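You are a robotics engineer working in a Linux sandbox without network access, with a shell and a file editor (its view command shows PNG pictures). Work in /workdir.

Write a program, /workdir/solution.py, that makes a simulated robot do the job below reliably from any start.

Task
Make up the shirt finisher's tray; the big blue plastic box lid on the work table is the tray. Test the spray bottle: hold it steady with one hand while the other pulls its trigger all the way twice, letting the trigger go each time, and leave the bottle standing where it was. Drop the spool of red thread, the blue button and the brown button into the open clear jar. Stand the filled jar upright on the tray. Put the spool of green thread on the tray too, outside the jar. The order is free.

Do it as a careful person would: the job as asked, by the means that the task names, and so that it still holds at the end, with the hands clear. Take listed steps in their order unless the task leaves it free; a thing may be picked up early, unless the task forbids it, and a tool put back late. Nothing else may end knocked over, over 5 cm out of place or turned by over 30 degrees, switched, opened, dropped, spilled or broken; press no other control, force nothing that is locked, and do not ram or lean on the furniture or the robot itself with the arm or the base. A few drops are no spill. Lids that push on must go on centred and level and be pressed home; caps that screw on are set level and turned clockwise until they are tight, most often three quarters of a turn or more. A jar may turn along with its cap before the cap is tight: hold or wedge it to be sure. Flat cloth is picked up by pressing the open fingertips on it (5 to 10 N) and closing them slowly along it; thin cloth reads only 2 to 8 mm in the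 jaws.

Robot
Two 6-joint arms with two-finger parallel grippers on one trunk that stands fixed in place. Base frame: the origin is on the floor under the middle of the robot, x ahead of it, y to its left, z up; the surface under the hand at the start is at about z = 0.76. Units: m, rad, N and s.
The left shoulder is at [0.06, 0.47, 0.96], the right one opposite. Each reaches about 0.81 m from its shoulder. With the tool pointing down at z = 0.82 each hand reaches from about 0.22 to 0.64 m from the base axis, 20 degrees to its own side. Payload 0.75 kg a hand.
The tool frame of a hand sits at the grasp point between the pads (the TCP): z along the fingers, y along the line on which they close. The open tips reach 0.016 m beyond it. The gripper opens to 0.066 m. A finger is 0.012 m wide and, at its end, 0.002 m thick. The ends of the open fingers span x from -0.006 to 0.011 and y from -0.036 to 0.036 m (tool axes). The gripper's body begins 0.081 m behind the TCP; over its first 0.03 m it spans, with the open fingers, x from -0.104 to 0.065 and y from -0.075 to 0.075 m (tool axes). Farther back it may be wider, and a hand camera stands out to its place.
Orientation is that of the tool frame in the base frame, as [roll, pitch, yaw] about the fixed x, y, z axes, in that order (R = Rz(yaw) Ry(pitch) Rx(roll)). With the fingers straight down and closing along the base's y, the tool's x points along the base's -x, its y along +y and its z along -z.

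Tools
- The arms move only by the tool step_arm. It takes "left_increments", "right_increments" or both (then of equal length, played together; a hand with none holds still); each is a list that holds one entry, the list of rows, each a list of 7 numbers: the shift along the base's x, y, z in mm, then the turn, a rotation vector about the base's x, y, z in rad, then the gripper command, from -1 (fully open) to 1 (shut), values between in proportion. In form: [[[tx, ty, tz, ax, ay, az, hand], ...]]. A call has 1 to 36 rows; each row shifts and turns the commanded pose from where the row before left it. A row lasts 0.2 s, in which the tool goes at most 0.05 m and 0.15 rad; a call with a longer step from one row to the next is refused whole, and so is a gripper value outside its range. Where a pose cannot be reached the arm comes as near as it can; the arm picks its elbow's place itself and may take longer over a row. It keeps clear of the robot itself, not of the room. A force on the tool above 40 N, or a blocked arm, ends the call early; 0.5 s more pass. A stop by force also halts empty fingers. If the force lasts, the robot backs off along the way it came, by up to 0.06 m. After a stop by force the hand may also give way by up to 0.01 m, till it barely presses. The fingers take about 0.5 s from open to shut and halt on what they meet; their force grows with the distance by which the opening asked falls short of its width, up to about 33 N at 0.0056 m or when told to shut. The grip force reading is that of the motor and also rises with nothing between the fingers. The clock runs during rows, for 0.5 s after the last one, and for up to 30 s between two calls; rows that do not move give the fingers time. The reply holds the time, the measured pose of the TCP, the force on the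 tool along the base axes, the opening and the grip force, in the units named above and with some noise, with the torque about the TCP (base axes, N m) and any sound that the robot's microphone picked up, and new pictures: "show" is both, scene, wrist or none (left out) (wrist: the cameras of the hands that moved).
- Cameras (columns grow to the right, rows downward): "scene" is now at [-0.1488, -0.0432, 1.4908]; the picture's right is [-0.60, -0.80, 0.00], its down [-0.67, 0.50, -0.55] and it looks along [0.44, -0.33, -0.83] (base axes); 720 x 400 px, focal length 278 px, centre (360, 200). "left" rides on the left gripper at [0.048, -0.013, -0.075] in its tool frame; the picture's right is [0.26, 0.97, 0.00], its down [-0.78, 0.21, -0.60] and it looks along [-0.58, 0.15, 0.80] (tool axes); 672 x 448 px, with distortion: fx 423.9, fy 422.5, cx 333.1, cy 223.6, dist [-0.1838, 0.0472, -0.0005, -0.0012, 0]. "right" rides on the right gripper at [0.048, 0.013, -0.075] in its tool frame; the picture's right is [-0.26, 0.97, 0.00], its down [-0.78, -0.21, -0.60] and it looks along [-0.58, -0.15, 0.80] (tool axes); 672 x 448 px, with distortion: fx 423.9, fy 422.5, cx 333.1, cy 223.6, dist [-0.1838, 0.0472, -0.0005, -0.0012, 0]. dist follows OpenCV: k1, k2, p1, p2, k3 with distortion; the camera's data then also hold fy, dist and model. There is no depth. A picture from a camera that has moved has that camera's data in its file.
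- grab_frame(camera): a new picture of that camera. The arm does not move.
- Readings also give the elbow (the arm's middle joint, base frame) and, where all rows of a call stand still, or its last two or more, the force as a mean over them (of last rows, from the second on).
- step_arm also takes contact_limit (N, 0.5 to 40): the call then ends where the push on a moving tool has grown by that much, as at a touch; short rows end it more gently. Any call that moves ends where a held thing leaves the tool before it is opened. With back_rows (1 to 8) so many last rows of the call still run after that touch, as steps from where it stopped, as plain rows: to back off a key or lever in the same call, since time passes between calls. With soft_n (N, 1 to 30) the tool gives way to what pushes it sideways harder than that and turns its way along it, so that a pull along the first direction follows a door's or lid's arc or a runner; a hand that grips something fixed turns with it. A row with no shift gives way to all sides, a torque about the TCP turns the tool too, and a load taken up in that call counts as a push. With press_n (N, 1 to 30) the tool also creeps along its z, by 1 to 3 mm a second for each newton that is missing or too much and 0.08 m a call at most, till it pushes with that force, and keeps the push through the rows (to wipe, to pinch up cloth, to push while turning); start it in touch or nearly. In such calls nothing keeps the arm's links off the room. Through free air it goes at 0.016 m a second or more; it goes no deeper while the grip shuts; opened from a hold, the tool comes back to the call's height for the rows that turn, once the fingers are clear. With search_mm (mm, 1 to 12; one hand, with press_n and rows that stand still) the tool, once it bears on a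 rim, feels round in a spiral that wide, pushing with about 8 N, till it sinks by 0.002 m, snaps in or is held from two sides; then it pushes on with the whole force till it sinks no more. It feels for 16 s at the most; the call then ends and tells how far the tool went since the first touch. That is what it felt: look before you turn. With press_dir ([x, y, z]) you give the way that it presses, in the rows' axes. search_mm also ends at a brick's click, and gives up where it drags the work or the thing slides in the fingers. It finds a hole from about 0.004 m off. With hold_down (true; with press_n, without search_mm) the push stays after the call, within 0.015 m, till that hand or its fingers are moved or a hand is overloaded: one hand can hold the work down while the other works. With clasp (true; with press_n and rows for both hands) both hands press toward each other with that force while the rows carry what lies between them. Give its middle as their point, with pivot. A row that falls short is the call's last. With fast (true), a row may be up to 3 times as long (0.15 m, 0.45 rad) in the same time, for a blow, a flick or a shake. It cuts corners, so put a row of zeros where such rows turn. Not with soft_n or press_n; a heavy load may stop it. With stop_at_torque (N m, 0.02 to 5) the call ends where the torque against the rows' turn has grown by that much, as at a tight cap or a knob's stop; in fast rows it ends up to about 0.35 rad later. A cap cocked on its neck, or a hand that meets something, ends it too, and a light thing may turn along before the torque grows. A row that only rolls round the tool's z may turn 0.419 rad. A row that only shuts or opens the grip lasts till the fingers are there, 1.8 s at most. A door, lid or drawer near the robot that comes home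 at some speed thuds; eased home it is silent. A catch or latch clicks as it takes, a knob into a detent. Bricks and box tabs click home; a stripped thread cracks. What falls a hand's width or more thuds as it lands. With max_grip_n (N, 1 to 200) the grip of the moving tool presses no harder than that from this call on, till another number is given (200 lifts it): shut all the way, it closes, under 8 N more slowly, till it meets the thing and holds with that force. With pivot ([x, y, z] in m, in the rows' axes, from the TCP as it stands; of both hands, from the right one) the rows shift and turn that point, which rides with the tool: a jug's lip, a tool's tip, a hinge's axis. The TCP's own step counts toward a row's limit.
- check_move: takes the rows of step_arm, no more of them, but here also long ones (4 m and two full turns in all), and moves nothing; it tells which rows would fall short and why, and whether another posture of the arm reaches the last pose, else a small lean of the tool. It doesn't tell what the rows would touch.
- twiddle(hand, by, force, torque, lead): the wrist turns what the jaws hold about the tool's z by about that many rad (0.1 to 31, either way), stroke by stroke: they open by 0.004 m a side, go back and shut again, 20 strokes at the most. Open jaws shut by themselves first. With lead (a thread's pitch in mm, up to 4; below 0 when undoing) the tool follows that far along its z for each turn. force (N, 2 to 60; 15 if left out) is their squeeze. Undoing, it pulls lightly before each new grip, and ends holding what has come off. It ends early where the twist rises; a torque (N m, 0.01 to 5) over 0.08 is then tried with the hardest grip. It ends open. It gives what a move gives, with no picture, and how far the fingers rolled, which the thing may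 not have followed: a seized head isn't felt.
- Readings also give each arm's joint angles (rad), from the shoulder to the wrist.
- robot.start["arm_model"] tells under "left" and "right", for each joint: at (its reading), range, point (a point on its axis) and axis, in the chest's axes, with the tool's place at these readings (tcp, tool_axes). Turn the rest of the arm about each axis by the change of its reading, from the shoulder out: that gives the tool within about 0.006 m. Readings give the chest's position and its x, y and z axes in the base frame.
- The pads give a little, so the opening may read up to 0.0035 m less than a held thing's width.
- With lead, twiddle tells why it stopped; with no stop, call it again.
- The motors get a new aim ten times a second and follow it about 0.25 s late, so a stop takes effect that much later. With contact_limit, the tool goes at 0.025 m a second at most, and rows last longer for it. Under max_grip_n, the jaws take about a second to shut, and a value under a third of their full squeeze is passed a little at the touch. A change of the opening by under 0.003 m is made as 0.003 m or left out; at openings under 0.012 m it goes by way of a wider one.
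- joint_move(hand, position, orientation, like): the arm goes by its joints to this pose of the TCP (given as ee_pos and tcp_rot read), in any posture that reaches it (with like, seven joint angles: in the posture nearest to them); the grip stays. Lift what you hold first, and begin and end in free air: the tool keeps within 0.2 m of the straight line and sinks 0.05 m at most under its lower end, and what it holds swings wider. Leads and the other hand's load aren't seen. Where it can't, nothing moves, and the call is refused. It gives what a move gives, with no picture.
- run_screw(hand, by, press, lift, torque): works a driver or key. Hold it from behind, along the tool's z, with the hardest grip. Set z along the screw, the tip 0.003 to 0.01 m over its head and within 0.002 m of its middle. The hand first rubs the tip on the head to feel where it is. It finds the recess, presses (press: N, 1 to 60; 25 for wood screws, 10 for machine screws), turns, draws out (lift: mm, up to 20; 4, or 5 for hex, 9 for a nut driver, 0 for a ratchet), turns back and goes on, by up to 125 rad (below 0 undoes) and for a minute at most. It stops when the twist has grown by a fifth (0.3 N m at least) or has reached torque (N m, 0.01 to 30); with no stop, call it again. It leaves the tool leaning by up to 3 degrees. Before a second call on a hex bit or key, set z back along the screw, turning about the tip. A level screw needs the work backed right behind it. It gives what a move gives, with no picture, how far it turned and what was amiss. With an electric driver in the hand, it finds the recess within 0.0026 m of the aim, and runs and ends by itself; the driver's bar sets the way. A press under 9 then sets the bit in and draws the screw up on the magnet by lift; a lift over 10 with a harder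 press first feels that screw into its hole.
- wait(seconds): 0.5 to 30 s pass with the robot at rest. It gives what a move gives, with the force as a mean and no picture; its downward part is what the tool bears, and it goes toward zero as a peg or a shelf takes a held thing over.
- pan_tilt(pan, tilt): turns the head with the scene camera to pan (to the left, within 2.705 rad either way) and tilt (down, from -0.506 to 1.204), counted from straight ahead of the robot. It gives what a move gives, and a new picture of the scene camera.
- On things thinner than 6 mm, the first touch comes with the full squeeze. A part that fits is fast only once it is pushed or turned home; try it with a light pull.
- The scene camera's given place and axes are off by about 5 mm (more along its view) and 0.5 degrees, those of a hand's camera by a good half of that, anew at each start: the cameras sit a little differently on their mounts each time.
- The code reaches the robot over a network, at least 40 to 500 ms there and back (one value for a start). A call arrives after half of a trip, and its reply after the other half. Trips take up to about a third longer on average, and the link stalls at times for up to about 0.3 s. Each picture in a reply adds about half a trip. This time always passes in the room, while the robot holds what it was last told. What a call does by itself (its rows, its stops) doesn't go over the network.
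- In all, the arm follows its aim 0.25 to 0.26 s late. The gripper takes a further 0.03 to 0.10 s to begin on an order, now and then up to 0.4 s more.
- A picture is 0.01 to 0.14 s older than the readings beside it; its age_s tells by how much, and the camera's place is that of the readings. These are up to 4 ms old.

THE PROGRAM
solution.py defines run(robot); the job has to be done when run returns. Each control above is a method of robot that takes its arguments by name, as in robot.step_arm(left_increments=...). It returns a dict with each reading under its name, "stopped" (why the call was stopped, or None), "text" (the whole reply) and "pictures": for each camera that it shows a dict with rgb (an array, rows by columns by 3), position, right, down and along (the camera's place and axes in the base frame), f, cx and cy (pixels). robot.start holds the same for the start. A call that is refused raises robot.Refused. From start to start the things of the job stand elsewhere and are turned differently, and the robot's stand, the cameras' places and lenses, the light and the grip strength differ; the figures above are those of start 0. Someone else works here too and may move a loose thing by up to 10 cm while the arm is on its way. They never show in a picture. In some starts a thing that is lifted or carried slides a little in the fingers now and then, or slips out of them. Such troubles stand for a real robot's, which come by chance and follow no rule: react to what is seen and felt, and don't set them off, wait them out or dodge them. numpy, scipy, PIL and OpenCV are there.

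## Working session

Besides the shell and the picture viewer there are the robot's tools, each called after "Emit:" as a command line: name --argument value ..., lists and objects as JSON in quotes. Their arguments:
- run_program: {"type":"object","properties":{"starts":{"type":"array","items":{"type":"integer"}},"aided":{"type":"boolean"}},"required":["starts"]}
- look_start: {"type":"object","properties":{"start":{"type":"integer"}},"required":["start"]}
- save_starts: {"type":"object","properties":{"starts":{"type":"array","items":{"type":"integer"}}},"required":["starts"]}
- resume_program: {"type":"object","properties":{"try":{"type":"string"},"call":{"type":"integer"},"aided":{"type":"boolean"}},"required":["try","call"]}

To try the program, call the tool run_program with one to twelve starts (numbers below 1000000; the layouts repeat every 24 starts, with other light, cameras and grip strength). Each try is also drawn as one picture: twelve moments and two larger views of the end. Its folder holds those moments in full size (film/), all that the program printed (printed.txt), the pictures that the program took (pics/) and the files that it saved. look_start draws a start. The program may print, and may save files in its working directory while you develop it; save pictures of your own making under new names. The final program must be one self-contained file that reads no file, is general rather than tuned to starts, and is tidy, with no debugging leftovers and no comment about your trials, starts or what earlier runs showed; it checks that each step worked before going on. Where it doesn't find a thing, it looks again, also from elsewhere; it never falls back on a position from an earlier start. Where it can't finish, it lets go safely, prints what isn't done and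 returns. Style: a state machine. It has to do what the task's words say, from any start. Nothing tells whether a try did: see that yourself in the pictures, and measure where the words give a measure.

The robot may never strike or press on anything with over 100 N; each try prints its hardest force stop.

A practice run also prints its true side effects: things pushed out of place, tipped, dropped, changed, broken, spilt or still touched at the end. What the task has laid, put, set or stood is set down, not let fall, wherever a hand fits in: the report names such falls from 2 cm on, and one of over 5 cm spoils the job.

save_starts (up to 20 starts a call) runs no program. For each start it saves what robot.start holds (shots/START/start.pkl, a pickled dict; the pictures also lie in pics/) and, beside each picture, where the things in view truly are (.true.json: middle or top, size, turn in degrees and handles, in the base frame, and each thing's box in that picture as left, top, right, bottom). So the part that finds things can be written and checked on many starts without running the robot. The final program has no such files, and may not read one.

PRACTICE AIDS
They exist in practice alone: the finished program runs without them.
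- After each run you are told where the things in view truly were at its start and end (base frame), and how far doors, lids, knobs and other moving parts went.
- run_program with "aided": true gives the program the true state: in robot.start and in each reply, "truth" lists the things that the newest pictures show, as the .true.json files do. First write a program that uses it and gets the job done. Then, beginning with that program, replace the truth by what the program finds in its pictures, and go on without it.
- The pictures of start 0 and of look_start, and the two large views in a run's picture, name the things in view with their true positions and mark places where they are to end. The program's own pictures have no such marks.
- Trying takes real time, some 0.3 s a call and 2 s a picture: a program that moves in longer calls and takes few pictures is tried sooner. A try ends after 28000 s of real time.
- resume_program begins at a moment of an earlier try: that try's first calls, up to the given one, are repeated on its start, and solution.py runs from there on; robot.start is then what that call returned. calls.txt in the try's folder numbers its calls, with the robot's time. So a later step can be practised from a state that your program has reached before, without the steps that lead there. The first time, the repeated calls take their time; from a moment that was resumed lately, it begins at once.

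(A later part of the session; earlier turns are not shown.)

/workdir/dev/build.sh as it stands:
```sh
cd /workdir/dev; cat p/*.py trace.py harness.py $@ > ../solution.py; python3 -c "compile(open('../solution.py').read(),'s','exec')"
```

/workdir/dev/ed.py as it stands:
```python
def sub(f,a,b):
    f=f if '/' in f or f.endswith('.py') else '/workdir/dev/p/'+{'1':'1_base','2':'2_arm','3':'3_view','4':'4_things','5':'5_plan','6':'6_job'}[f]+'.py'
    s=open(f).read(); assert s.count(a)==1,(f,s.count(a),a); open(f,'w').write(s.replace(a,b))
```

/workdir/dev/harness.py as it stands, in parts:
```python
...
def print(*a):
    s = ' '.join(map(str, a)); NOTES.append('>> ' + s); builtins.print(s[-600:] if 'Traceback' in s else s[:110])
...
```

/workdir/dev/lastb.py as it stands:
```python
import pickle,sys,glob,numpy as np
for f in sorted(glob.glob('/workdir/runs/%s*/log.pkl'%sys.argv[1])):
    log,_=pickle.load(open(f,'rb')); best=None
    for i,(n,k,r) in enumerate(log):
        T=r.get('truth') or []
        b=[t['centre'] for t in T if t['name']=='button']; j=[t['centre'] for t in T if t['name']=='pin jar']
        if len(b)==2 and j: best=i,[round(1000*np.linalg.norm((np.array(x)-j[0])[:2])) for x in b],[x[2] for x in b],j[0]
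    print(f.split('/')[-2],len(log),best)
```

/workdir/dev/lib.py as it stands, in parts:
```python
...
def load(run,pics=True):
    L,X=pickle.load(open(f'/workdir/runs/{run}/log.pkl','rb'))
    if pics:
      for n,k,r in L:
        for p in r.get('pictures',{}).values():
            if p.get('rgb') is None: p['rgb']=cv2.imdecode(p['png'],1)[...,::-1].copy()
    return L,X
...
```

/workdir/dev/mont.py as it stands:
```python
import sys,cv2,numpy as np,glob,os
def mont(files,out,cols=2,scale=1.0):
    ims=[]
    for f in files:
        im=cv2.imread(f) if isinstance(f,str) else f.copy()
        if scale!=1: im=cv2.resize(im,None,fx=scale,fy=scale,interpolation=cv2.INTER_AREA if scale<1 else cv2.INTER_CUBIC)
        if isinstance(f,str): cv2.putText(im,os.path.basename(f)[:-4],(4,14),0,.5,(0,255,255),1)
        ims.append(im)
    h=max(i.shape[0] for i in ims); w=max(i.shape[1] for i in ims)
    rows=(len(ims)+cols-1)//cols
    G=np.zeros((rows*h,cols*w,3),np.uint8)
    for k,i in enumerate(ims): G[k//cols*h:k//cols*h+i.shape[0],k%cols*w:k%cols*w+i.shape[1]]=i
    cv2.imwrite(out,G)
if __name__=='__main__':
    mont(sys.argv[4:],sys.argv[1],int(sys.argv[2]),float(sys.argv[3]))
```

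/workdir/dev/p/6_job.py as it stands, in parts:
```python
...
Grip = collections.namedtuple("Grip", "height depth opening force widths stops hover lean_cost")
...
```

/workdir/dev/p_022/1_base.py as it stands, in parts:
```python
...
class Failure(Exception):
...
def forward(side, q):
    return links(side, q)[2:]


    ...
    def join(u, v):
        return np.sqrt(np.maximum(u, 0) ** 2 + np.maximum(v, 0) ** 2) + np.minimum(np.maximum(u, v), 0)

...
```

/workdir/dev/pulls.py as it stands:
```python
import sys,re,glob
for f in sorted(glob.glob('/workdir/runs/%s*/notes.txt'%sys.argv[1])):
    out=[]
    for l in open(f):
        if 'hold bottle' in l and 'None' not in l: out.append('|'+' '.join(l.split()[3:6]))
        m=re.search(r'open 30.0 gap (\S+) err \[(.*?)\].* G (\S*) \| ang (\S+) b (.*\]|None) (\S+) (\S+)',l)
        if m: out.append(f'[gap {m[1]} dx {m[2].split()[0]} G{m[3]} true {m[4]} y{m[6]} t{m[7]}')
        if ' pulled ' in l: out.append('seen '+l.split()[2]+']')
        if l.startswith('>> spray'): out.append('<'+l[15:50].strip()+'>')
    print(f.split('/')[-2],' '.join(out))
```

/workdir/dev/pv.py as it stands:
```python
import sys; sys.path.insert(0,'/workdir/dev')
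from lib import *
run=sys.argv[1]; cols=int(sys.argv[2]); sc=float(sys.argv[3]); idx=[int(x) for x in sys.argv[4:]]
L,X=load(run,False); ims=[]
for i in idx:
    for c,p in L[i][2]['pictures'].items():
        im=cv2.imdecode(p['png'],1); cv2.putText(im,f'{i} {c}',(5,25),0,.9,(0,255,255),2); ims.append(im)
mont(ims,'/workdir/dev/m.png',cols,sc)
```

```bash
cd /workdir/dev; cat > q3.py <<'E'
from lib import *
run,a,b=sys.argv[1],int(sys.argv[2]),int(sys.argv[3]); s=sys.argv[4] if len(sys.argv)>4 else 'right'
L,X=load(run,False)
for i in range(a,b):
    n,k,r=L[i]; T=r.get('truth') or []
    print(i,n,{x:v for x,v in k.items() if 'incr' not in x and n=='step_arm'},r.get(s+'_ee_pos'),r.get(s+'_ft_force'),r.get(s+'_finger_gap'),[(t['name'][:3],t['centre'],t.get('tilt')) for t in T if t['name'] in ('thread spool','spray bottle')])
E
python3 q3.py 023_start89 156 168; python3 pv.py 023_start89 2 0.8 158 161
```

```text
156 step_arm {} [0.2996, 0.019, 0.9411] [1.9, 4.1, 6.1] 0.0512 [('spr', [0.41, -0.06, 0.86], 0), ('thr', [0.311, 0.032, 0.781], 0), ('thr', [0.251, -0.009, 0.781], 0)]
157 step_arm {'contact_limit': 22.0} [0.3093, 0.0253, 0.8629] [2.7, 5.0, 6.6] 0.0512 [('spr', [0.41, -0.06, 0.86], 0), ('thr', [0.311, 0.032, 0.781], 0), ('thr', [0.251, -0.009, 0.781], 0)]
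158 grab_frame {} None None None [('spr', [0.41, -0.06, 0.86], 0), ('thr', [0.311, 0.032, 0.781], 0), ('thr', [0.251, -0.009, 0.781], 0)]
159 step_arm {} [0.3094, 0.0252, 0.8587] [1.5, 2.3, 6.0] 0.0512 [('spr', [0.41, -0.06, 0.86], 0), ('thr', [0.311, 0.032, 0.781], 0), ('thr', [0.251, -0.009, 0.781], 0)]
160 step_arm {'contact_limit': 22.0} [0.3139, 0.028, 0.8198] [-0.3, 1.0, 5.7] 0.0512 [('spr', [0.41, -0.06, 0.86], 0), ('thr', [0.311, 0.032, 0.781], 0), ('thr', [0.251, -0.009, 0.781], 0)]
161 grab_frame {} None None None [('spr', [0.41, -0.06, 0.86], 0), ('thr', [0.311, 0.032, 0.781], 0), ('thr', [0.251, -0.009, 0.781], 0)]
162 step_arm {} [0.3143, 0.0287, 0.817] [1.4, 4.3, 5.5] 0.0512 [('spr', [0.41, -0.06, 0.86], 0), ('thr', [0.311, 0.032, 0.781], 0), ('thr', [0.251, -0.009, 0.781], 0)]
163 step_arm {'contact_limit': 22.0} [0.3136, 0.0262, 0.8018] [-5.4, -11.0, -2.0] 0.0512 [('spr', [0.41, -0.06, 0.86], 0), ('thr', [0.311, 0.032, 0.781], 0), ('thr', [0.251, -0.009, 0.781], 0)]
164 step_arm {} [0.3137, 0.0262, 0.802] [-6.8, -13.9, -1.4] 0.0512 [('spr', [0.41, -0.06, 0.86], 0), ('thr', [0.311, 0.032, 0.781], 0), ('thr', [0.251, -0.009, 0.781], 0)]
165 step_arm {} [0.3136, 0.0267, 0.8023] [0.6, 0.0, -1.1] 0.0562 [('spr', [0.41, -0.06, 0.86], 0), ('thr', [0.311, 0.032, 0.781], 0), ('thr', [0.251, -0.009, 0.781], 0)]
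166 step_arm {} [0.3135, 0.0268, 0.8023] [0.2, 0.6, 0.4] 0.0612 [('spr', [0.41, -0.06, 0.86], 0), ('thr', [0.311, 0.032, 0.781], 0), ('thr', [0.251, -0.009, 0.781], 0)]
167 step_arm {} [0.3134, 0.0268, 0.8022] [-0.1, 0.7, -1.0] 0.066 [('spr', [0.41, -0.06, 0.86], 0), ('thr', [0.311, 0.032, 0.781], 0), ('thr', [0.251, -0.009, 0.781], 0)]
```

View /workdir/dev/m.png

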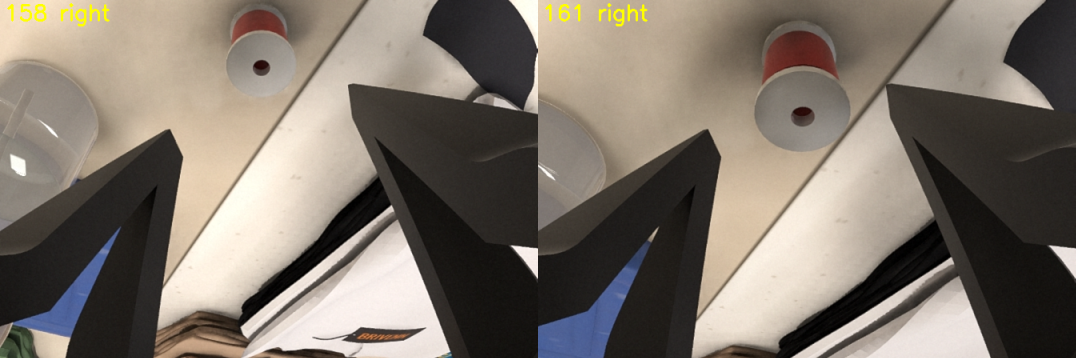

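```bash
cd /workdir/dev; python3 - <<'E'
from ed import sub
sub('6','Grip(0.0, 0.0, 0.040, 12,','Grip(0.0, 0.0, 0.040, 20,')
E
sh build.sh; echo ok
```

```text
ok
```

Emit:
run_program --starts '[82,84,85,86,88,91,95]' --aided true

```text
start 82: the program ran to its end; ended at 718 s after 321 calls; force stops 0; side effects: none; picture: runs/024_start82/film.png
truly, at the start (base frame, m): spray bottle middle [0.41, -0.11, 0.86], turned -180.0 degrees; spray trigger middle [0.375, -0.129, 0.967], turned to -0.0 degrees (shut 0.0, open 20.0); thread spool middle [0.334, -0.026, 0.781], turned -34.0 degrees; pin jar middle [0.33, -0.241, 0.826], turned -128.0 degrees; button middle [0.315, -0.351, 0.762], turned 80.0 degrees; button middle [0.287, -0.327, 0.762], turned 1.0 degrees; box lid middle [0.6, -0.19, 0.772], turned -90.0 degrees; thread spool middle [0.392, -0.041, 0.781], turned -15.0 degrees; iron middle [0.3, 0.455, 0.867], turned -166.0 degrees; iron heat dial middle [0.307, 0.457, 0.853], turned to 0.0 degrees (shut 0.0, open 270.0); spray head middle [0.398, -0.114, 0.892], turned 180.0 degrees; folded white shirt middle [0.417, 0.24, 0.795], its own corners (two of the hem, then the upper outer ends) [[0.584, 0.267, 0.792], [0.581, 0.212, 0.793], [0.52, 0.257, 0.791], [0.516, 0.214, 0.796]], the middle of its top edge [0.606, 0.237, 0.789], 26% lying open; stiff black shirt middle [0.458, 0.26, 0.779], turned -87.0 degrees; hang tag middle [0.516, 0.254, 0.803], its own corners [[0.55, 0.219, 0.8], [0.528, 0.301, 0.8], [0.483, 0.289, 0.803], [0.505, 0.207, 0.803]], 100% lying open
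truly, at the end (base frame, m): spray bottle middle [0.414, -0.109, 0.86], turned -179.0 degrees; spray trigger middle [0.379, -0.129, 0.967], turned to -0.0 degrees (shut 0.0, open 20.0); thread spool middle [0.539, -0.153, 0.799], turned -109.0 degrees; pin jar middle [0.538, -0.161, 0.845], turned -129.0 degrees; button middle [0.528, -0.153, 0.785], turned 108.0 degrees; box lid middle [0.6, -0.19, 0.772], turned -90.0 degrees; thread spool middle [0.523, -0.273, 0.801], turned -15.0 degrees; iron heat dial middle [0.307, 0.457, 0.853], turned to 0.0 degrees (shut 0.0, open 270.0); iron middle [0.3, 0.455, 0.867], turned -166.0 degrees; spray head middle [0.403, -0.114, 0.892], turned -179.0 degrees; folded white shirt middle [0.417, 0.24, 0.795], its own corners (two of the hem, then the upper outer ends) [[0.584, 0.267, 0.792], [0.581, 0.212, 0.793], [0.52, 0.257, 0.791], [0.516, 0.214, 0.796]], the middle of its top edge [0.606, 0.237, 0.789], 26% lying open
truly, parts that move: spray trigger turns from 0 (shut) to 20 (open) degrees: -0 at the start, -0 to 20 on the way, -0 at the end; iron heat dial turns from 0 (shut) to 270 (open) degrees: 0 at the start, 0 to 0 on the way, 0 at the end
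blue button: it is no longer where it was
The job is done.
cpu 43

start 84: the program ran to its end; ended at 716 s after 330 calls; force stops 0; side effects: none; picture: runs/024_start84/film.png
truly, at the start (base frame, m): spray bottle middle [0.41, -0.06, 0.86], turned 180.0 degrees; spray trigger middle [0.375, -0.079, 0.967], turned to -0.0 degrees (shut 0.0, open 20.0); thread spool middle [0.388, -0.132, 0.781], turned 17.0 degrees; pin jar middle [0.382, -0.335, 0.826], turned 24.0 degrees; button middle [0.279, -0.29, 0.762], turned 100.0 degrees; button middle [0.33, -0.137, 0.762], turned 9.0 degrees; box lid middle [0.6, -0.14, 0.772], turned -90.0 degrees; thread spool middle [0.414, 0.016, 0.781], turned -16.0 degrees; iron heat dial middle [0.307, 0.507, 0.853], turned to 0.0 degrees (shut 0.0, open 270.0); iron middle [0.3, 0.505, 0.867], turned -166.0 degrees; spray head middle [0.398, -0.064, 0.892], turned 180.0 degrees; folded white shirt middle [0.417, 0.289, 0.795], its own corners (two of the hem, then the upper outer ends) [[0.585, 0.317, 0.792], [0.581, 0.262, 0.793], [0.52, 0.307, 0.791], [0.516, 0.264, 0.796]], the middle of its top edge [0.607, 0.287, 0.789], 26% lying open; hang tag middle [0.516, 0.304, 0.803], its own corners [[0.55, 0.269, 0.8], [0.528, 0.351, 0.8], [0.483, 0.339, 0.803], [0.505, 0.257, 0.803]], 100% lying open; stiff black shirt middle [0.458, 0.31, 0.779], turned -87.0 degrees
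truly, at the end (base frame, m): spray bottle middle [0.414, -0.066, 0.86], turned -167.0 degrees; spray trigger middle [0.384, -0.093, 0.967], turned to -0.0 degrees (shut 0.0, open 20.0); thread spool middle [0.548, -0.106, 0.805], turned -82.0 degrees; pin jar middle [0.536, -0.118, 0.845], turned -106.0 degrees; button middle [0.52, -0.108, 0.785], turned -135.0 degrees; button middle [0.524, -0.126, 0.787], turned -28.0 degrees; box lid middle [0.6, -0.14, 0.772], turned -90.0 degrees; thread spool middle [0.524, -0.223, 0.801], turned -15.0 degrees; iron heat dial middle [0.307, 0.507, 0.853], turned to 0.0 degrees (shut 0.0, open 270.0); iron middle [0.3, 0.505, 0.867], turned -166.0 degrees; folded white shirt middle [0.417, 0.289, 0.795], its own corners (two of the hem, then the upper outer ends) [[0.585, 0.317, 0.792], [0.581, 0.262, 0.793], [0.52, 0.307, 0.791], [0.516, 0.264, 0.796]], the middle of its top edge [0.607, 0.287, 0.789], 26% lying open; stiff black shirt middle [0.458, 0.31, 0.779], turned -87.0 degrees; hang tag middle [0.516, 0.304, 0.803], its own corners [[0.55, 0.269, 0.8], [0.528, 0.351, 0.8], [0.483, 0.339, 0.803], [0.505, 0.257, 0.803]], 100% lying open
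truly, parts that move: spray trigger turns from 0 (shut) to 20 (open) degrees: -0 at the start, -0 to 20 on the way, -0 at the end; iron heat dial turns from 0 (shut) to 270 (open) degrees: 0 at the start, 0 to 0 on the way, 0 at the end
The job is done.
cpu 49

start 85: the program ran to its end; ended at 770 s after 322 calls; force stops 0; side effects: none; picture: runs/024_start85/film.png
truly, at the start (base frame, m): spray bottle middle [0.41, -0.06, 0.86], turned -180.0 degrees; spray trigger middle [0.375, -0.079, 0.967], turned to -0.0 degrees (shut 0.0, open 20.0); thread spool middle [0.246, -0.071, 0.781], turned 163.0 degrees; pin jar middle [0.399, -0.215, 0.826], turned 144.0 degrees; button middle [0.304, -0.211, 0.762], turned 29.0 degrees; button middle [0.364, -0.339, 0.762], turned 42.0 degrees; box lid middle [0.6, -0.14, 0.772], turned -90.0 degrees; thread spool middle [0.258, 0.005, 0.781], turned -172.0 degrees; spray head middle [0.398, -0.064, 0.892], turned 180.0 degrees; cloth offcut middle [0.249, 0.147, 0.761], its own corners [[0.234, 0.176, 0.76], [0.227, 0.093, 0.76], [0.269, 0.107, 0.761], [0.264, 0.207, 0.761]], 100% lying open; folded white shirt middle [0.417, 0.29, 0.795], its own corners (two of the hem, then the upper outer ends) [[0.584, 0.317, 0.792], [0.581, 0.262, 0.793], [0.52, 0.307, 0.791], [0.516, 0.264, 0.796]], the middle of its top edge [0.606, 0.287, 0.789], 26% lying open; stiff black shirt middle [0.445, 0.278, 0.766], turned -89.0 degrees; tag string middle [0.541, 0.247, 0.802]; stiff black shirt middle [0.458, 0.31, 0.779], turned -87.0 degrees
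truly, at the end (base frame, m): spray bottle middle [0.416, -0.063, 0.86], turned -169.0 degrees; spray trigger middle [0.385, -0.088, 0.967], turned to -0.0 degrees (shut 0.0, open 20.0); thread spool middle [0.544, -0.107, 0.807], turned 82.0 degrees; pin jar middle [0.537, -0.11, 0.845], turned 39.0 degrees; button middle [0.536, -0.106, 0.785], turned -120.0 degrees; button middle [0.52, -0.12, 0.787], turned -38.0 degrees; box lid middle [0.6, -0.14, 0.772], turned -90.0 degrees; thread spool middle [0.524, -0.226, 0.801], turned -173.0 degrees; iron heat dial middle [0.307, 0.507, 0.853], turned to 0.0 degrees (shut 0.0, open 270.0); iron middle [0.3, 0.505, 0.867], turned -166.0 degrees; folded white shirt middle [0.417, 0.29, 0.795], its own corners (two of the hem, then the upper outer ends) [[0.584, 0.317, 0.792], [0.581, 0.262, 0.793], [0.52, 0.307, 0.791], [0.516, 0.264, 0.796]], the middle of its top edge [0.606, 0.287, 0.789], 26% lying open; stiff black shirt middle [0.458, 0.31, 0.779], turned -87.0 degrees; hang tag middle [0.516, 0.304, 0.803], its own corners [[0.55, 0.269, 0.8], [0.528, 0.351, 0.8], [0.483, 0.339, 0.803], [0.505, 0.257, 0.803]], 100% lying open; stiff black shirt middle [0.445, 0.278, 0.766], turned -89.0 degrees
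truly, parts that move: spray trigger turns from 0 (shut) to 20 (open) degrees: -0 at the start, -0 to 20 on the way, -0 at the end; iron heat dial turns from 0 (shut) to 270 (open) degrees: 0 at the start, 0 to 0 on the way, 0 at the end
brown button: it is no longer where it was
The job is done.
cpu 50

start 86: the program ran to its end; ended at 724 s after 312 calls; force stops 0; side effects: none; picture: runs/024_start86/film.png
truly, at the start (base frame, m): spray bottle middle [0.41, -0.06, 0.86], turned -180.0 degrees; spray trigger middle [0.375, -0.079, 0.967], turned to -0.0 degrees (shut 0.0, open 20.0); thread spool middle [0.294, -0.056, 0.781], turned -137.0 degrees; pin jar middle [0.396, -0.174, 0.826], turned -139.0 degrees; button middle [0.265, -0.122, 0.762], turned -97.0 degrees; button middle [0.278, -0.265, 0.762], turned 151.0 degrees; box lid middle [0.6, -0.14, 0.772], turned -90.0 degrees; thread spool middle [0.377, 0.01, 0.781], turned 164.0 degrees; spray head middle [0.398, -0.064, 0.892], turned 180.0 degrees; cloth offcut middle [0.249, 0.147, 0.761], its own corners [[0.234, 0.176, 0.76], [0.227, 0.093, 0.76], [0.269, 0.107, 0.761], [0.264, 0.207, 0.761]], 100% lying open; folded white shirt middle [0.417, 0.29, 0.795], its own corners (two of the hem, then the upper outer ends) [[0.584, 0.317, 0.792], [0.581, 0.262, 0.793], [0.52, 0.307, 0.791], [0.516, 0.264, 0.796]], the middle of its top edge [0.606, 0.287, 0.789], 26% lying open; stiff black shirt middle [0.445, 0.278, 0.766], turned -89.0 degrees; tag string middle [0.541, 0.247, 0.802]; stiff black shirt middle [0.458, 0.31, 0.779], turned -87.0 degrees; hang tag middle [0.516, 0.304, 0.803], its own corners [[0.55, 0.269, 0.8], [0.528, 0.351, 0.8], [0.483, 0.339,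 0.803], [0.505, 0.257, 0.803]], 100% lying open
truly, at the end (base frame, m): spray bottle middle [0.415, -0.059, 0.86], turned -175.0 degrees; spray trigger middle [0.382, -0.081, 0.967], turned to -0.0 degrees (shut 0.0, open 20.0); thread spool middle [0.547, -0.113, 0.797], turned -13.0 degrees; pin jar middle [0.537, -0.111, 0.845], turned 130.0 degrees; button middle [0.523, -0.098, 0.785], turned 116.0 degrees; button middle [0.55, -0.089, 0.794], turned -18.0 degrees; box lid middle [0.6, -0.14, 0.772], turned -90.0 degrees; thread spool middle [0.524, -0.224, 0.801], turned 150.0 degrees; iron heat dial middle [0.307, 0.507, 0.853], turned to 0.0 degrees (shut 0.0, open 270.0); iron middle [0.3, 0.505, 0.867], turned -166.0 degrees; folded white shirt middle [0.417, 0.29, 0.795], its own corners (two of the hem, then the upper outer ends) [[0.584, 0.317, 0.792], [0.581, 0.262, 0.793], [0.52, 0.307, 0.791], [0.516, 0.264, 0.796]], the middle of its top edge [0.606, 0.287, 0.789], 26% lying open; stiff black shirt middle [0.458, 0.31, 0.779], turned -87.0 degrees; hang tag middle [0.516, 0.304, 0.803], its own corners [[0.55, 0.269, 0.8], [0.528, 0.351, 0.8], [0.483, 0.339, 0.803], [0.505, 0.257, 0.803]], 100% lying open; stiff black shirt middle [0.445, 0.278, 0.766], turned -89.0 degrees
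truly, parts that move: spray trigger turns from 0 (shut) to 20 (open) degrees: -0 at the start, -0 to 20 on the way, -0 at the end; iron heat dial turns from 0 (shut) to 270 (open) degrees: 0 at the start, 0 to 0 on the way, 0 at the end
The job is done.
cpu 48

start 88: the program ran to its end; ended at 1418 s after 599 calls; force stops 0; side effects: none; picture: runs/024_start88/film.png
truly, at the start (base frame, m): spray bottle middle [0.41, -0.06, 0.86], turned -180.0 degrees; spray trigger middle [0.375, -0.079, 0.967], turned to -0.0 degrees (shut 0.0, open 20.0); thread spool middle [0.31, -0.074, 0.781], turned -81.0 degrees; pin jar middle [0.356, -0.211, 0.826], turned -169.0 degrees; button middle [0.281, -0.259, 0.762], turned 76.0 degrees; button middle [0.261, -0.191, 0.762], turned 1.0 degrees; box lid middle [0.6, -0.14, 0.772], turned -90.0 degrees; thread spool middle [0.342, 0.017, 0.781], turned -16.0 degrees; spray head middle [0.398, -0.064, 0.892], turned 180.0 degrees; iron heat dial middle [0.307, 0.507, 0.853], turned to 0.0 degrees (shut 0.0, open 270.0); iron middle [0.3, 0.505, 0.867], turned -166.0 degrees; folded white shirt middle [0.417, 0.29, 0.795], its own corners (two of the hem, then the upper outer ends) [[0.584, 0.317, 0.792], [0.581, 0.262, 0.793], [0.52, 0.307, 0.791], [0.516, 0.264, 0.796]], the middle of its top edge [0.606, 0.287, 0.789], 26% lying open; stiff black shirt middle [0.458, 0.31, 0.779], turned -87.0 degrees; hang tag middle [0.516, 0.304, 0.803], its own corners [[0.55, 0.269, 0.8], [0.528, 0.351, 0.8], [0.483, 0.339, 0.803], [0.505, 0.257, 0.803]], 100% lying open
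truly, at the end (base frame, m): spray bottle middle [0.417, -0.057, 0.86], turned -180.0 degrees; spray trigger middle [0.382, -0.076, 0.967], turned to -0.0 degrees (shut 0.0, open 20.0); thread spool middle [0.526, -0.094, 0.807], turned -153.0 degrees; pin jar middle [0.536, -0.105, 0.845], turned 157.0 degrees; button middle [0.549, -0.094, 0.785], turned 16.0 degrees; box lid middle [0.6, -0.14, 0.772], turned -90.0 degrees; thread spool middle [0.522, -0.218, 0.801], turned -17.0 degrees; iron heat dial middle [0.307, 0.507, 0.853], turned to 0.0 degrees (shut 0.0, open 270.0); iron middle [0.3, 0.505, 0.867], turned -166.0 degrees; folded white shirt middle [0.417, 0.29, 0.795], its own corners (two of the hem, then the upper outer ends) [[0.584, 0.317, 0.792], [0.581, 0.262, 0.793], [0.52, 0.307, 0.791], [0.516, 0.264, 0.796]], the middle of its top edge [0.606, 0.287, 0.789], 26% lying open; stiff black shirt middle [0.458, 0.31, 0.779], turned -87.0 degrees; hang tag middle [0.516, 0.304, 0.803], its own corners [[0.55, 0.269, 0.8], [0.528, 0.351, 0.8], [0.483, 0.339, 0.803], [0.505, 0.257, 0.803]], 100% lying open
truly, parts that move: spray trigger turns from 0 (shut) to 20 (open) degrees: -0 at the start, -0 to 20 on the way, -0 at the end; iron heat dial turns from 0 (shut) to 270 (open) degrees: 0 at the start, 0 to 0 on the way, 0 at the end
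brown button: the right arm stopped in row 5 (right hand): the held thing left the tool; the commanded pose is
looking: no way found to do: brown button
looking: no way found to do: brown button
looking: no way found to do: brown button
looking: no way found to do: brown button
looking: no way found to do: brown button
looking: no way found to do: brown button
Not done: brown button
cpu 56

start 91: the program ran to its end; ended at 767 s after 364 calls; force stops 0; side effects: none; picture: runs/024_start91/film.png
truly, at the start (base frame, m): spray bottle middle [0.41, -0.26, 0.86], turned -180.0 degrees; spray trigger middle [0.375, -0.279, 0.967], turned to -0.0 degrees (shut 0.0, open 20.0); thread spool middle [0.304, -0.409, 0.781], turned -119.0 degrees; pin jar middle [0.393, -0.465, 0.826], turned -132.0 degrees; button middle [0.309, -0.523, 0.762], turned 59.0 degrees; button middle [0.313, -0.468, 0.762], turned 8.0 degrees; box lid middle [0.6, -0.34, 0.772], turned -90.0 degrees; thread spool middle [0.319, -0.312, 0.781], turned 84.0 degrees; spray head middle [0.398, -0.264, 0.892], turned 180.0 degrees; iron middle [0.3, 0.305, 0.867], turned -166.0 degrees; iron heat dial middle [0.307, 0.307, 0.853], turned to 0.0 degrees (shut 0.0, open 270.0); half-folded shirt middle [0.36, 0.767, 0.773], its own corners (two of the hem, then the upper outer ends) [[0.432, 0.846, 0.773], [0.31, 0.856, 0.774], [0.372, 0.912, 0.77], [0.38, 0.911, 0.77]], the middle of its top edge [0.389, 0.996, 0.766], 33% lying open; stiff black shirt middle [0.458, 0.11, 0.779], turned -87.0 degrees; hang tag middle [0.516, 0.104, 0.803], its own corners [[0.55, 0.069, 0.8], [0.528, 0.151, 0.8], [0.483, 0.139, 0.803], [0.505, 0.057, 0.803]], 100% lying open
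truly, at the end (base frame, m): spray bottle middle [0.414, -0.258, 0.86], turned 179.0 degrees; spray trigger middle [0.378, -0.276, 0.967], turned to -0.0 degrees (shut 0.0, open 20.0); thread spool middle [0.547, -0.303, 0.808], turned -52.0 degrees; pin jar middle [0.539, -0.307, 0.845], turned -116.0 degrees; button middle [0.53, -0.315, 0.785], turned 126.0 degrees; button middle [0.553, -0.32, 0.785], turned -29.0 degrees; box lid middle [0.6, -0.34, 0.772], turned -90.0 degrees; thread spool middle [0.528, -0.428, 0.801], turned 39.0 degrees; spray head middle [0.402, -0.262, 0.892], turned 179.0 degrees; iron heat dial middle [0.307, 0.307, 0.853], turned to 0.0 degrees (shut 0.0, open 270.0); iron middle [0.3, 0.305, 0.867], turned -166.0 degrees
truly, parts that move: spray trigger turns from 0 (shut) to 20 (open) degrees: -0 at the start, -0 to 20 on the way, -0 at the end; iron heat dial turns from 0 (shut) to 270 (open) degrees: 0 at the start, 0 to 0 on the way, 0 at the end
The job is done.
cpu 47

start 95: the program ran to its end; ended at 669 s after 325 calls; force stops 0; side effects: none; picture: runs/024_start95/film.png
truly, at the start (base frame, m): spray bottle middle [0.41, -0.11, 0.86], turned -180.0 degrees; spray trigger middle [0.375, -0.129, 0.967], turned to -0.0 degrees (shut 0.0, open 20.0); thread spool middle [0.259, -0.024, 0.781], turned -145.0 degrees; pin jar middle [0.377, -0.282, 0.826], turned -90.0 degrees; box lid middle [0.6, -0.19, 0.772], turned -90.0 degrees; thread spool middle [0.311, -0.079, 0.781], turned 102.0 degrees; spray head middle [0.398, -0.114, 0.892], turned 180.0 degrees; iron heat dial middle [0.307, 0.457, 0.853], turned to 0.0 degrees (shut 0.0, open 270.0); iron middle [0.3, 0.455, 0.867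], turned -166.0 degrees; folded white shirt middle [0.417, 0.24, 0.795], its own corners (two of the hem, then the upper outer ends) [[0.584, 0.267, 0.792], [0.581, 0.212, 0.793], [0.52, 0.257, 0.791], [0.516, 0.214, 0.796]], the middle of its top edge [0.606, 0.237, 0.789], 26% lying open; hang tag middle [0.516, 0.254, 0.803], its own corners [[0.55, 0.219, 0.8], [0.528, 0.301, 0.8], [0.483, 0.289, 0.803], [0.505, 0.207, 0.803]], 100% lying open; stiff black shirt middle [0.458, 0.26, 0.779], turned -87.0 degrees
truly, at the end (base frame, m): spray bottle middle [0.417, -0.108, 0.86], turned -180.0 degrees; spray trigger middle [0.382, -0.127, 0.967], turned to -0.0 degrees (shut 0.0, open 20.0); thread spool middle [0.545, -0.158, 0.805], turned 79.0 degrees; pin jar middle [0.539, -0.161, 0.845], turned 149.0 degrees; button middle [0.522, -0.168, 0.785], turned -20.0 degrees; button middle [0.52, -0.168, 0.789], turned -5.0 degrees; box lid middle [0.6, -0.19, 0.772], turned -90.0 degrees; thread spool middle [0.523, -0.277, 0.801], turned 132.0 degrees; iron heat dial middle [0.307, 0.457, 0.853], turned to 0.0 degrees (shut 0.0, open 270.0); iron middle [0.3, 0.455, 0.867], turned -166.0 degrees; spray head middle [0.406, -0.113, 0.892], turned -180.0 degrees; folded white shirt middle [0.417, 0.24, 0.795], its own corners (two of the hem, then the upper outer ends) [[0.584, 0.267, 0.792], [0.581, 0.212, 0.793], [0.52, 0.257, 0.791], [0.516, 0.214, 0.796]], the middle of its top edge [0.606, 0.237, 0.789], 26% lying open
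truly, parts that move: spray trigger turns from 0 (shut) to 20 (open) degrees: -0 at the start, -0 to 20 on the way, -0 at the end; iron heat dial turns from 0 (shut) to 270 (open) degrees: 0 at the start, 0 to 0 on the way, 0 at the end
The job is done.
cpu 47
```

```bash
cd /workdir/dev; python3 pulls.py 024; python3 lastb.py 024; grep -n -B8 -A14 "held thing left" ../runs/024_start88/notes.txt | cut -c1-150 | head -40; cat > q4.py <<'E'
from lib import *
run=sys.argv[1]; L,X=load(run,False)
i0=[i for i,(n,k,r) in enumerate(L) if 'left the tool' in (r.get('stopped') or '')][0]
for i in range(i0-6,i0+4):
    n,k,r=L[i]; print(i,n,r.get('t'),r.get('right_ee_pos'),r.get('right_finger_gap'),[(t['centre'],t.get('tilt')) for t in r.get('truth') or [] if t['name']=='button'])
print([l for l in L[i0][2]['text'].splitlines() if 'sound' in l or 'heard' in l or 'stopped' in l])
S={}
for i,(n,k,r) in enumerate(L):
    for t in r.get('truth') or []:
        if t['name']=='button' and i>=i0: S.setdefault(tuple(np.round(t['centre'],2).tolist()),[]).append(i)
print({k:(v[0],v[-1]) for k,v in S.items()})
E
python3 q4.py 024_start88
```

```text
024_start82 |left -105 85 [gap 49.7 dx -1.4 G32.3 true 20.0 y-180.0 t0 seen 22.4] [gap 49.7 dx -2.2 G31.9 true 20.0 y-179.0 t1 seen 21.8]
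024_start84 |left -120 85 [gap 49.9 dx -4. G28.4 true 20.0 y-178.0 t1 seen 22.1] [gap 47.7 dx -1.1 G30.1 true 20.0 y-168.0 t2 seen 21.8]
024_start85 |left -120 85 [gap 49.3 dx -1.2 G29.9 true 20.0 y-177.0 t1 seen 21.5] [gap 47.3 dx -1.5 G29.0 true 20.0 y-168.0 t2 seen 21.6]
024_start86 |left -120 85 [gap 49.9 dx -2. G32.7 true 20.0 y-179.0 t0 seen 21.6] [gap 48.9 dx -1.9 G32.4 true 20.0 y-176.0 t1 seen 21.6]
024_start88 |left -120 85 [gap 50.3 dx -1.9 G32.8 true 20.0 y-179.0 t0 seen 22.0] [gap 50.0 dx -1.6 G32.4 true 20.0 y-179.0 t1 seen 21.7]
024_start91 |left -90 75 |left -90 75 |left -90 75 |left -105 75 |right 389 -8 |left -90 75 [gap 50.6 dx 1.5 G33.1 true 20.0 y-180.0 t0 seen 23.1] [gap 50.6 dx 1.2 G32.5 true 20.0 y-178.0 t1 seen 24.1] |right 390 -8
024_start95 |left -105 85 [gap 49.9 dx -1.3 G32.4 true 20.0 y-179.0 t2 seen 22.1] [gap 49.6 dx -1.1 G32.7 true 20.0 y-178.0 t2 seen 21.8]
024_start82 322 (321, [27, 13], [0.794, 0.785], [0.538, -0.161, 0.845])
024_start84 331 (330, [19, 14], [0.785, 0.787], [0.536, -0.118, 0.845])
024_start85 323 (322, [4, 20], [0.785, 0.787], [0.537, -0.11, 0.845])
024_start86 313 (312, [19, 26], [0.785, 0.794], [0.537, -0.111, 0.845])
024_start88 600 (599, [17, 337], [0.785, 0.048], [0.536, -0.105, 0.845])
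024_start91 365 (364, [12, 19], [0.785, 0.785], [0.539, -0.307, 0.845])
024_start95 326 (235, [18, 20], [0.785, 0.789], [0.539, -0.161, 0.845])
27-89 confirm red spool r sh1.00 e1.46 c0.47 [-0.8  1.6]
28-89 confirm green spool r sh1.00 e1.85 c0.75 [0.2 0.4]
29-89 confirm brown button r sh0.30 e1.06 c0.53 [0.2 0. ]
30-89 hold brown button right 105 -16 [ 1.1   0.36  1.84 -0.2   1.15 -0.63] 3.34
31-96 confirm brown button r sh1.00 e2.24 c0.58 [ 1.1 -0.9]
32-100 confirm brown button r sh1.00 e2.15 c0.65 [-0.2 -0.3]
33-104 at err [-0.5  0.2  1.2] F [-2.31 -1.84 10.81] gap 0.039
34-105 shut err [-1.1 -0.8  0.6] F [-3.42 -2.11 11.59] gap 0.0205
35:110 STOPPED stopped in row 5 (right hand): the held thing left the tool; the commanded pose is now the measured one
36:>> brown button: the right arm stopped in row 5 (right hand): the held thing left the tool; the commanded pose is now the measured one
37-121 confirm tray l sh0.75 e2.13 c0.40 [-0.8  6.4]
38-121 confirm bottle l sh0.93 e1.64 c0.23 [-0.6  2.1]
39-121 confirm jar l sh0.78 e1.46 c0.00 [0.2 1. ]
40-121 confirm red spool l sh1.00 e1.60 c0.45 [ 0.4 -2.9]
41-121 confirm green spool l sh1.00 e1.45 c0.73 [-0.8 -1.6]
42-123 seek brown button None
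43-125 seek brown button None
44-129 seek brown button None
45-131 seek brown button None
46-134 seek brown button None
47-136 seek brown button None
48-153 seek brown button None
49-153 hold red spool right -180 -16 [ 1.16  0.42  1.69 -0.32  0.94 -1.81] 3.50
50-160 confirm red spool r sh1.00 e2.04 c0.00 [1.3 0.5]
--
104-335 at err [-0.7  0.6  0.4] F [-17.8  12.7   2.7] gap 0.066
105-336 shut err [-0.7  0.6  0.3] F [-13.24  10.07   1.64] gap 0.0573
106-341 inhand sprayer [ 2.2  0.3 -1.7] e1.32 c0.43 s0.99
107-347 at err [-0.6  0.3 -1.4] F [-7.1 -2.6 -2.8] gap 0.0658
108-348 inhand sprayer [ 2.7  0.4 -2.5] e1.12 c0.44 s0.96
109-350 at err [ 0.5 -0.3  0.4] F [-11.7  -8.4   4.7] gap 0.0658
110-353 pinch open 66.0 gap 66.0 err [-2.   0.   0.9] rot [ 0. -0. -0.] F [-4. -5.  2.] G 0.3 | ang 1.7 b [0.41, -0.06, 0.86] -180.0 0
111-354 pinch open 61.0 gap 60.0 err [-2.7  0.6  0.4] rot [ 0. -0. -1.] F [-8. 11. -1.] G 14.0 | ang 8.5 b [0.409, -0.06, 0.86] -180.0 0
112:355 STOPPED stopped in row 1 (right hand): the held thing left the tool; the commanded pose is now the measured one
113-355 pinch open 56.0 gap 57.8 err [-2.8 -0.3  0.7] rot [-0. -0. -0.] F [-1.  2. -1.] G 14.3 | ang 11.0 b [0.41, -0.06, 0.86] -179.0 0
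114-356 pinch open 51.0 gap 53.0 err [-1.8 -0.1  1.2] rot [-0.  0. -0.] F [-2. 11. -3.] G 13.8 | ang 16.8 b [0.411, -0.06, 0.86] -179.0 0
115-357 pinch open 46.0 gap 50.3 err [-1.9 -0.2  0.6] rot [ 0.  0. -0.] F [-2. 13. -4.] G 32.3 | ang 20.0 b [0.411, -0.06, 0.86] -179.0 0
116-358 pinch open 41.0 gap 50.3 err [-1.9 -0.2  0.6] rot [ 0.  0. -0.] F [-3. 15. -5.] G 33.2 | ang 20.0 b [0.411, -0.06, 0.86] -179.0 0
117-359 pinch open 30.0 gap 50.3 err [-1.9 -0.2  0.6] rot [ 0.  0. -0.] F [-3. 15. -5.] G 32.8 | ang 20.0 b [0.411, -0.06, 0.86] -179.0 0
118-361 pinch open 55.5 gap 57.0 err [-1.7 -1.5  1.7] rot [ 0.  0. -0.] F [ 1. -5.  4.] G 11.3 | ang 11.9 b [0.412, -0.058, 0.86] -179.0 0
104 step_arm 280.5 [0.2662, -0.1877, 0.7781] 0.039 [([0.371, -0.216, 0.766], 180), ([0.261, -0.191, 0.762], 0)]
105 step_arm 283.7 [0.2653, -0.1883, 0.7778] 0.0205 [([0.371, -0.216, 0.766], 180), ([0.26, -0.192, 0.762], 0)]
106 step_arm 285.9 [0.2643, -0.1902, 0.8171] 0.0205 [([0.371, -0.216, 0.766], 180), ([0.259, -0.194, 0.801], 1)]
107 joint_move 286.7 [0.2643, -0.1902, 0.8171] 0.0205 [([0.371, -0.216, 0.766], 180), ([0.259, -0.194, 0.801], 1)]
108 step_arm 289.5 [0.3018, -0.1529, 0.9291] 0.0205 [([0.371, -0.216, 0.766], 180), ([0.298, -0.151, 0.915], 20)]
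109 step_arm 291.7 [0.3362, -0.1707, 0.983] 0.0205 [([0.371, -0.216, 0.766], 180), ([0.332, -0.169, 0.968], 21)]
110 step_arm 293.8 [0.3586, -0.2114, 0.9576] 0.0 [([0.371, -0.216, 0.766], 180), ([0.232, 0.04, 0.047], 4)]
111 step_arm 295.1 [0.3585, -0.2117, 0.9576] 0.008 [([0.371, -0.216, 0.766], 180), ([0.232, 0.04, 0.048], 0)]
112 step_arm 296.1 [0.3583, -0.2121, 0.9575] 0.015 [([0.371, -0.216, 0.766], 180), ([0.232, 0.04, 0.048], 0)]
113 step_arm 297.1 [0.3579, -0.2127, 0.9576] 0.022 [([0.371, -0.216, 0.766], 180), ([0.232, 0.04, 0.048], 0)]
['heard: thud, thud, thud', 'stopped in row 5 (right hand): the held thing left the tool; the commanded pose is now the measured one']
{(0.37, -0.22, 0.77): (110, 181), (0.23, 0.04, 0.05): (110, 599), (0.35, -0.2, 0.77): (182, 234), (0.35, -0.2, 0.81): (235, 236), (0.55, -0.1, 0.81): (237, 238), (0.55, -0.09, 0.79): (239, 243), (0.55, -0.09, 0.78): (240, 599)}
```

```bash
cd /workdir/dev; cat > q5.py <<'E'
from lib import *
R={}
for f in sorted(glob.glob('/workdir/runs/%s*/log.pkl'%sys.argv[1])):
    run=f.split('/')[-2]; L,X=load(run,False); Q={x[1]:x for x in X if x[0]=='follow'}; out=[]
    for i,(n,k,r) in enumerate(L):
        s='left' if 'left_increments' in k else 'right'
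        if k.get('max_grip_n') in (12,20,15) and r[s+'_finger_gap']<.031 and len(out)<3:
            kind='thread spool' if k['max_grip_n']==15 else 'button'
            j=i+1; rel=[]; top=0; th=None
            while L[j][0]=='grab_frame' or abs(L[j][2][s+'_finger_gap']-L[i+1][2][s+'_finger_gap'])<.002:
                if L[j][0]=='grab_frame' and j>i+2 and th is None: th=L[j-1][2]['t']-L[i+1][2]['t']; legs=sum(L[m][0]=='step_arm' for m in range(i+2,j))
                if j in Q:
                    p,A=forward(s,Q[j][4]); c=[np.array(t['centre']) for t in L[j][2]['truth'] if t['name']==kind]
                    c=min(c,key=lambda c:np.linalg.norm(c-p)); rel.append((c-p)@A); top=max(top,c[2]-.76)
                j+=1
            if th is None: continue
            out.append(f'[{kind[:3]} {th:.1f}s {legs} top {top*100:.0f}]')
            if kind=='button': R.setdefault(k['max_grip_n'],[]).append(1000*np.r_[rel[0],rel[-1]-rel[0],L[j-1][2][s+'_finger_gap']-L[i+1][2][s+'_finger_gap']])
    print(run,' '.join(out))
for k,v in R.items(): print(k,len(v),np.mean(v,0).round(2),np.std(v,0).round(2))
E
python3 q5.py '02[234]'
```

```text
022_start73 [but 6.4s 3 top 18] [but 6.4s 3 top 18] [thr 8.3s 4 top 24]
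022_start74 [but 5.6s 2 top 20] [but 5.3s 2 top 18] [thr 13.0s 4 top 24]
022_start75 [but 7.5s 3 top 20] [but 7.3s 3 top 17] [thr 8.8s 5 top 19]
022_start76 [but 5.5s 2 top 18] [but 6.4s 3 top 18] [thr 15.1s 4 top 33]
022_start78 [but 8.0s 2 top 18] [but 10.6s 4 top 18] [thr 13.7s 4 top 22]
022_start79 [but 18.5s 5 top 25] [but 6.4s 2 top 18] [thr 17.0s 4 top 20]
023_start80 [but 8.9s 3 top 20] [but 5.6s 2 top 18] [thr 11.8s 4 top 24]
023_start82 [but 5.5s 2 top 18] [but 9.0s 3 top 19] [thr 12.6s 4 top 23]
023_start83 [but 6.3s 2 top 18] [but 12.6s 4 top 18] [thr 7.8s 3 top 20]
023_start87 [but 8.5s 3 top 18] [but 7.9s 3 top 20] [thr 7.9s 3 top 19]
023_start89 [but 6.3s 3 top 18] [but 6.1s 3 top 18] [thr 11.5s 3 top 37]
023_start92 [but 12.1s 6 top 18] [but 6.5s 3 top 18] [thr 13.1s 5 top 26]
023_start93 [but 8.2s 3 top 18] [but 6.9s 2 top 19] [thr 16.2s 4 top 32]
024_start82 [but 6.7s 2 top 18] [but 7.5s 3 top 18] [thr 10.6s 3 top 21]
024_start84 [but 5.9s 2 top 18] [but 7.5s 3 top 18] [thr 8.1s 3 top 19]
024_start85 [but 9.1s 3 top 18] [but 6.7s 3 top 19] [thr 8.6s 3 top 27]
024_start86 [but 16.2s 5 top 24] [but 6.1s 2 top 18] [thr 14.8s 4 top 24]
024_start88 [but 10.0s 5 top 18] [thr 7.8s 4 top 19] [thr 11.2s 5 top 6]
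024_start91 [but 7.7s 3 top 18] [but 11.9s 4 top 18] [thr 4.8s 2 top 19]
024_start95 [but 7.8s 4 top 18] [but 5.1s 2 top 18] [thr 11.3s 5 top 19]
12 26 [ 2.56 -1.06 15.27 -0.53  0.25 -0.08 -0.  ] [2.23 3.17 1.73 2.65 1.67 1.19 0.07]
20 13 [ 1.71 -2.88 15.1   0.34  0.99  0.26  0.  ] [3.31 3.07 1.04 4.36 3.08 0.92 0.  ]
```

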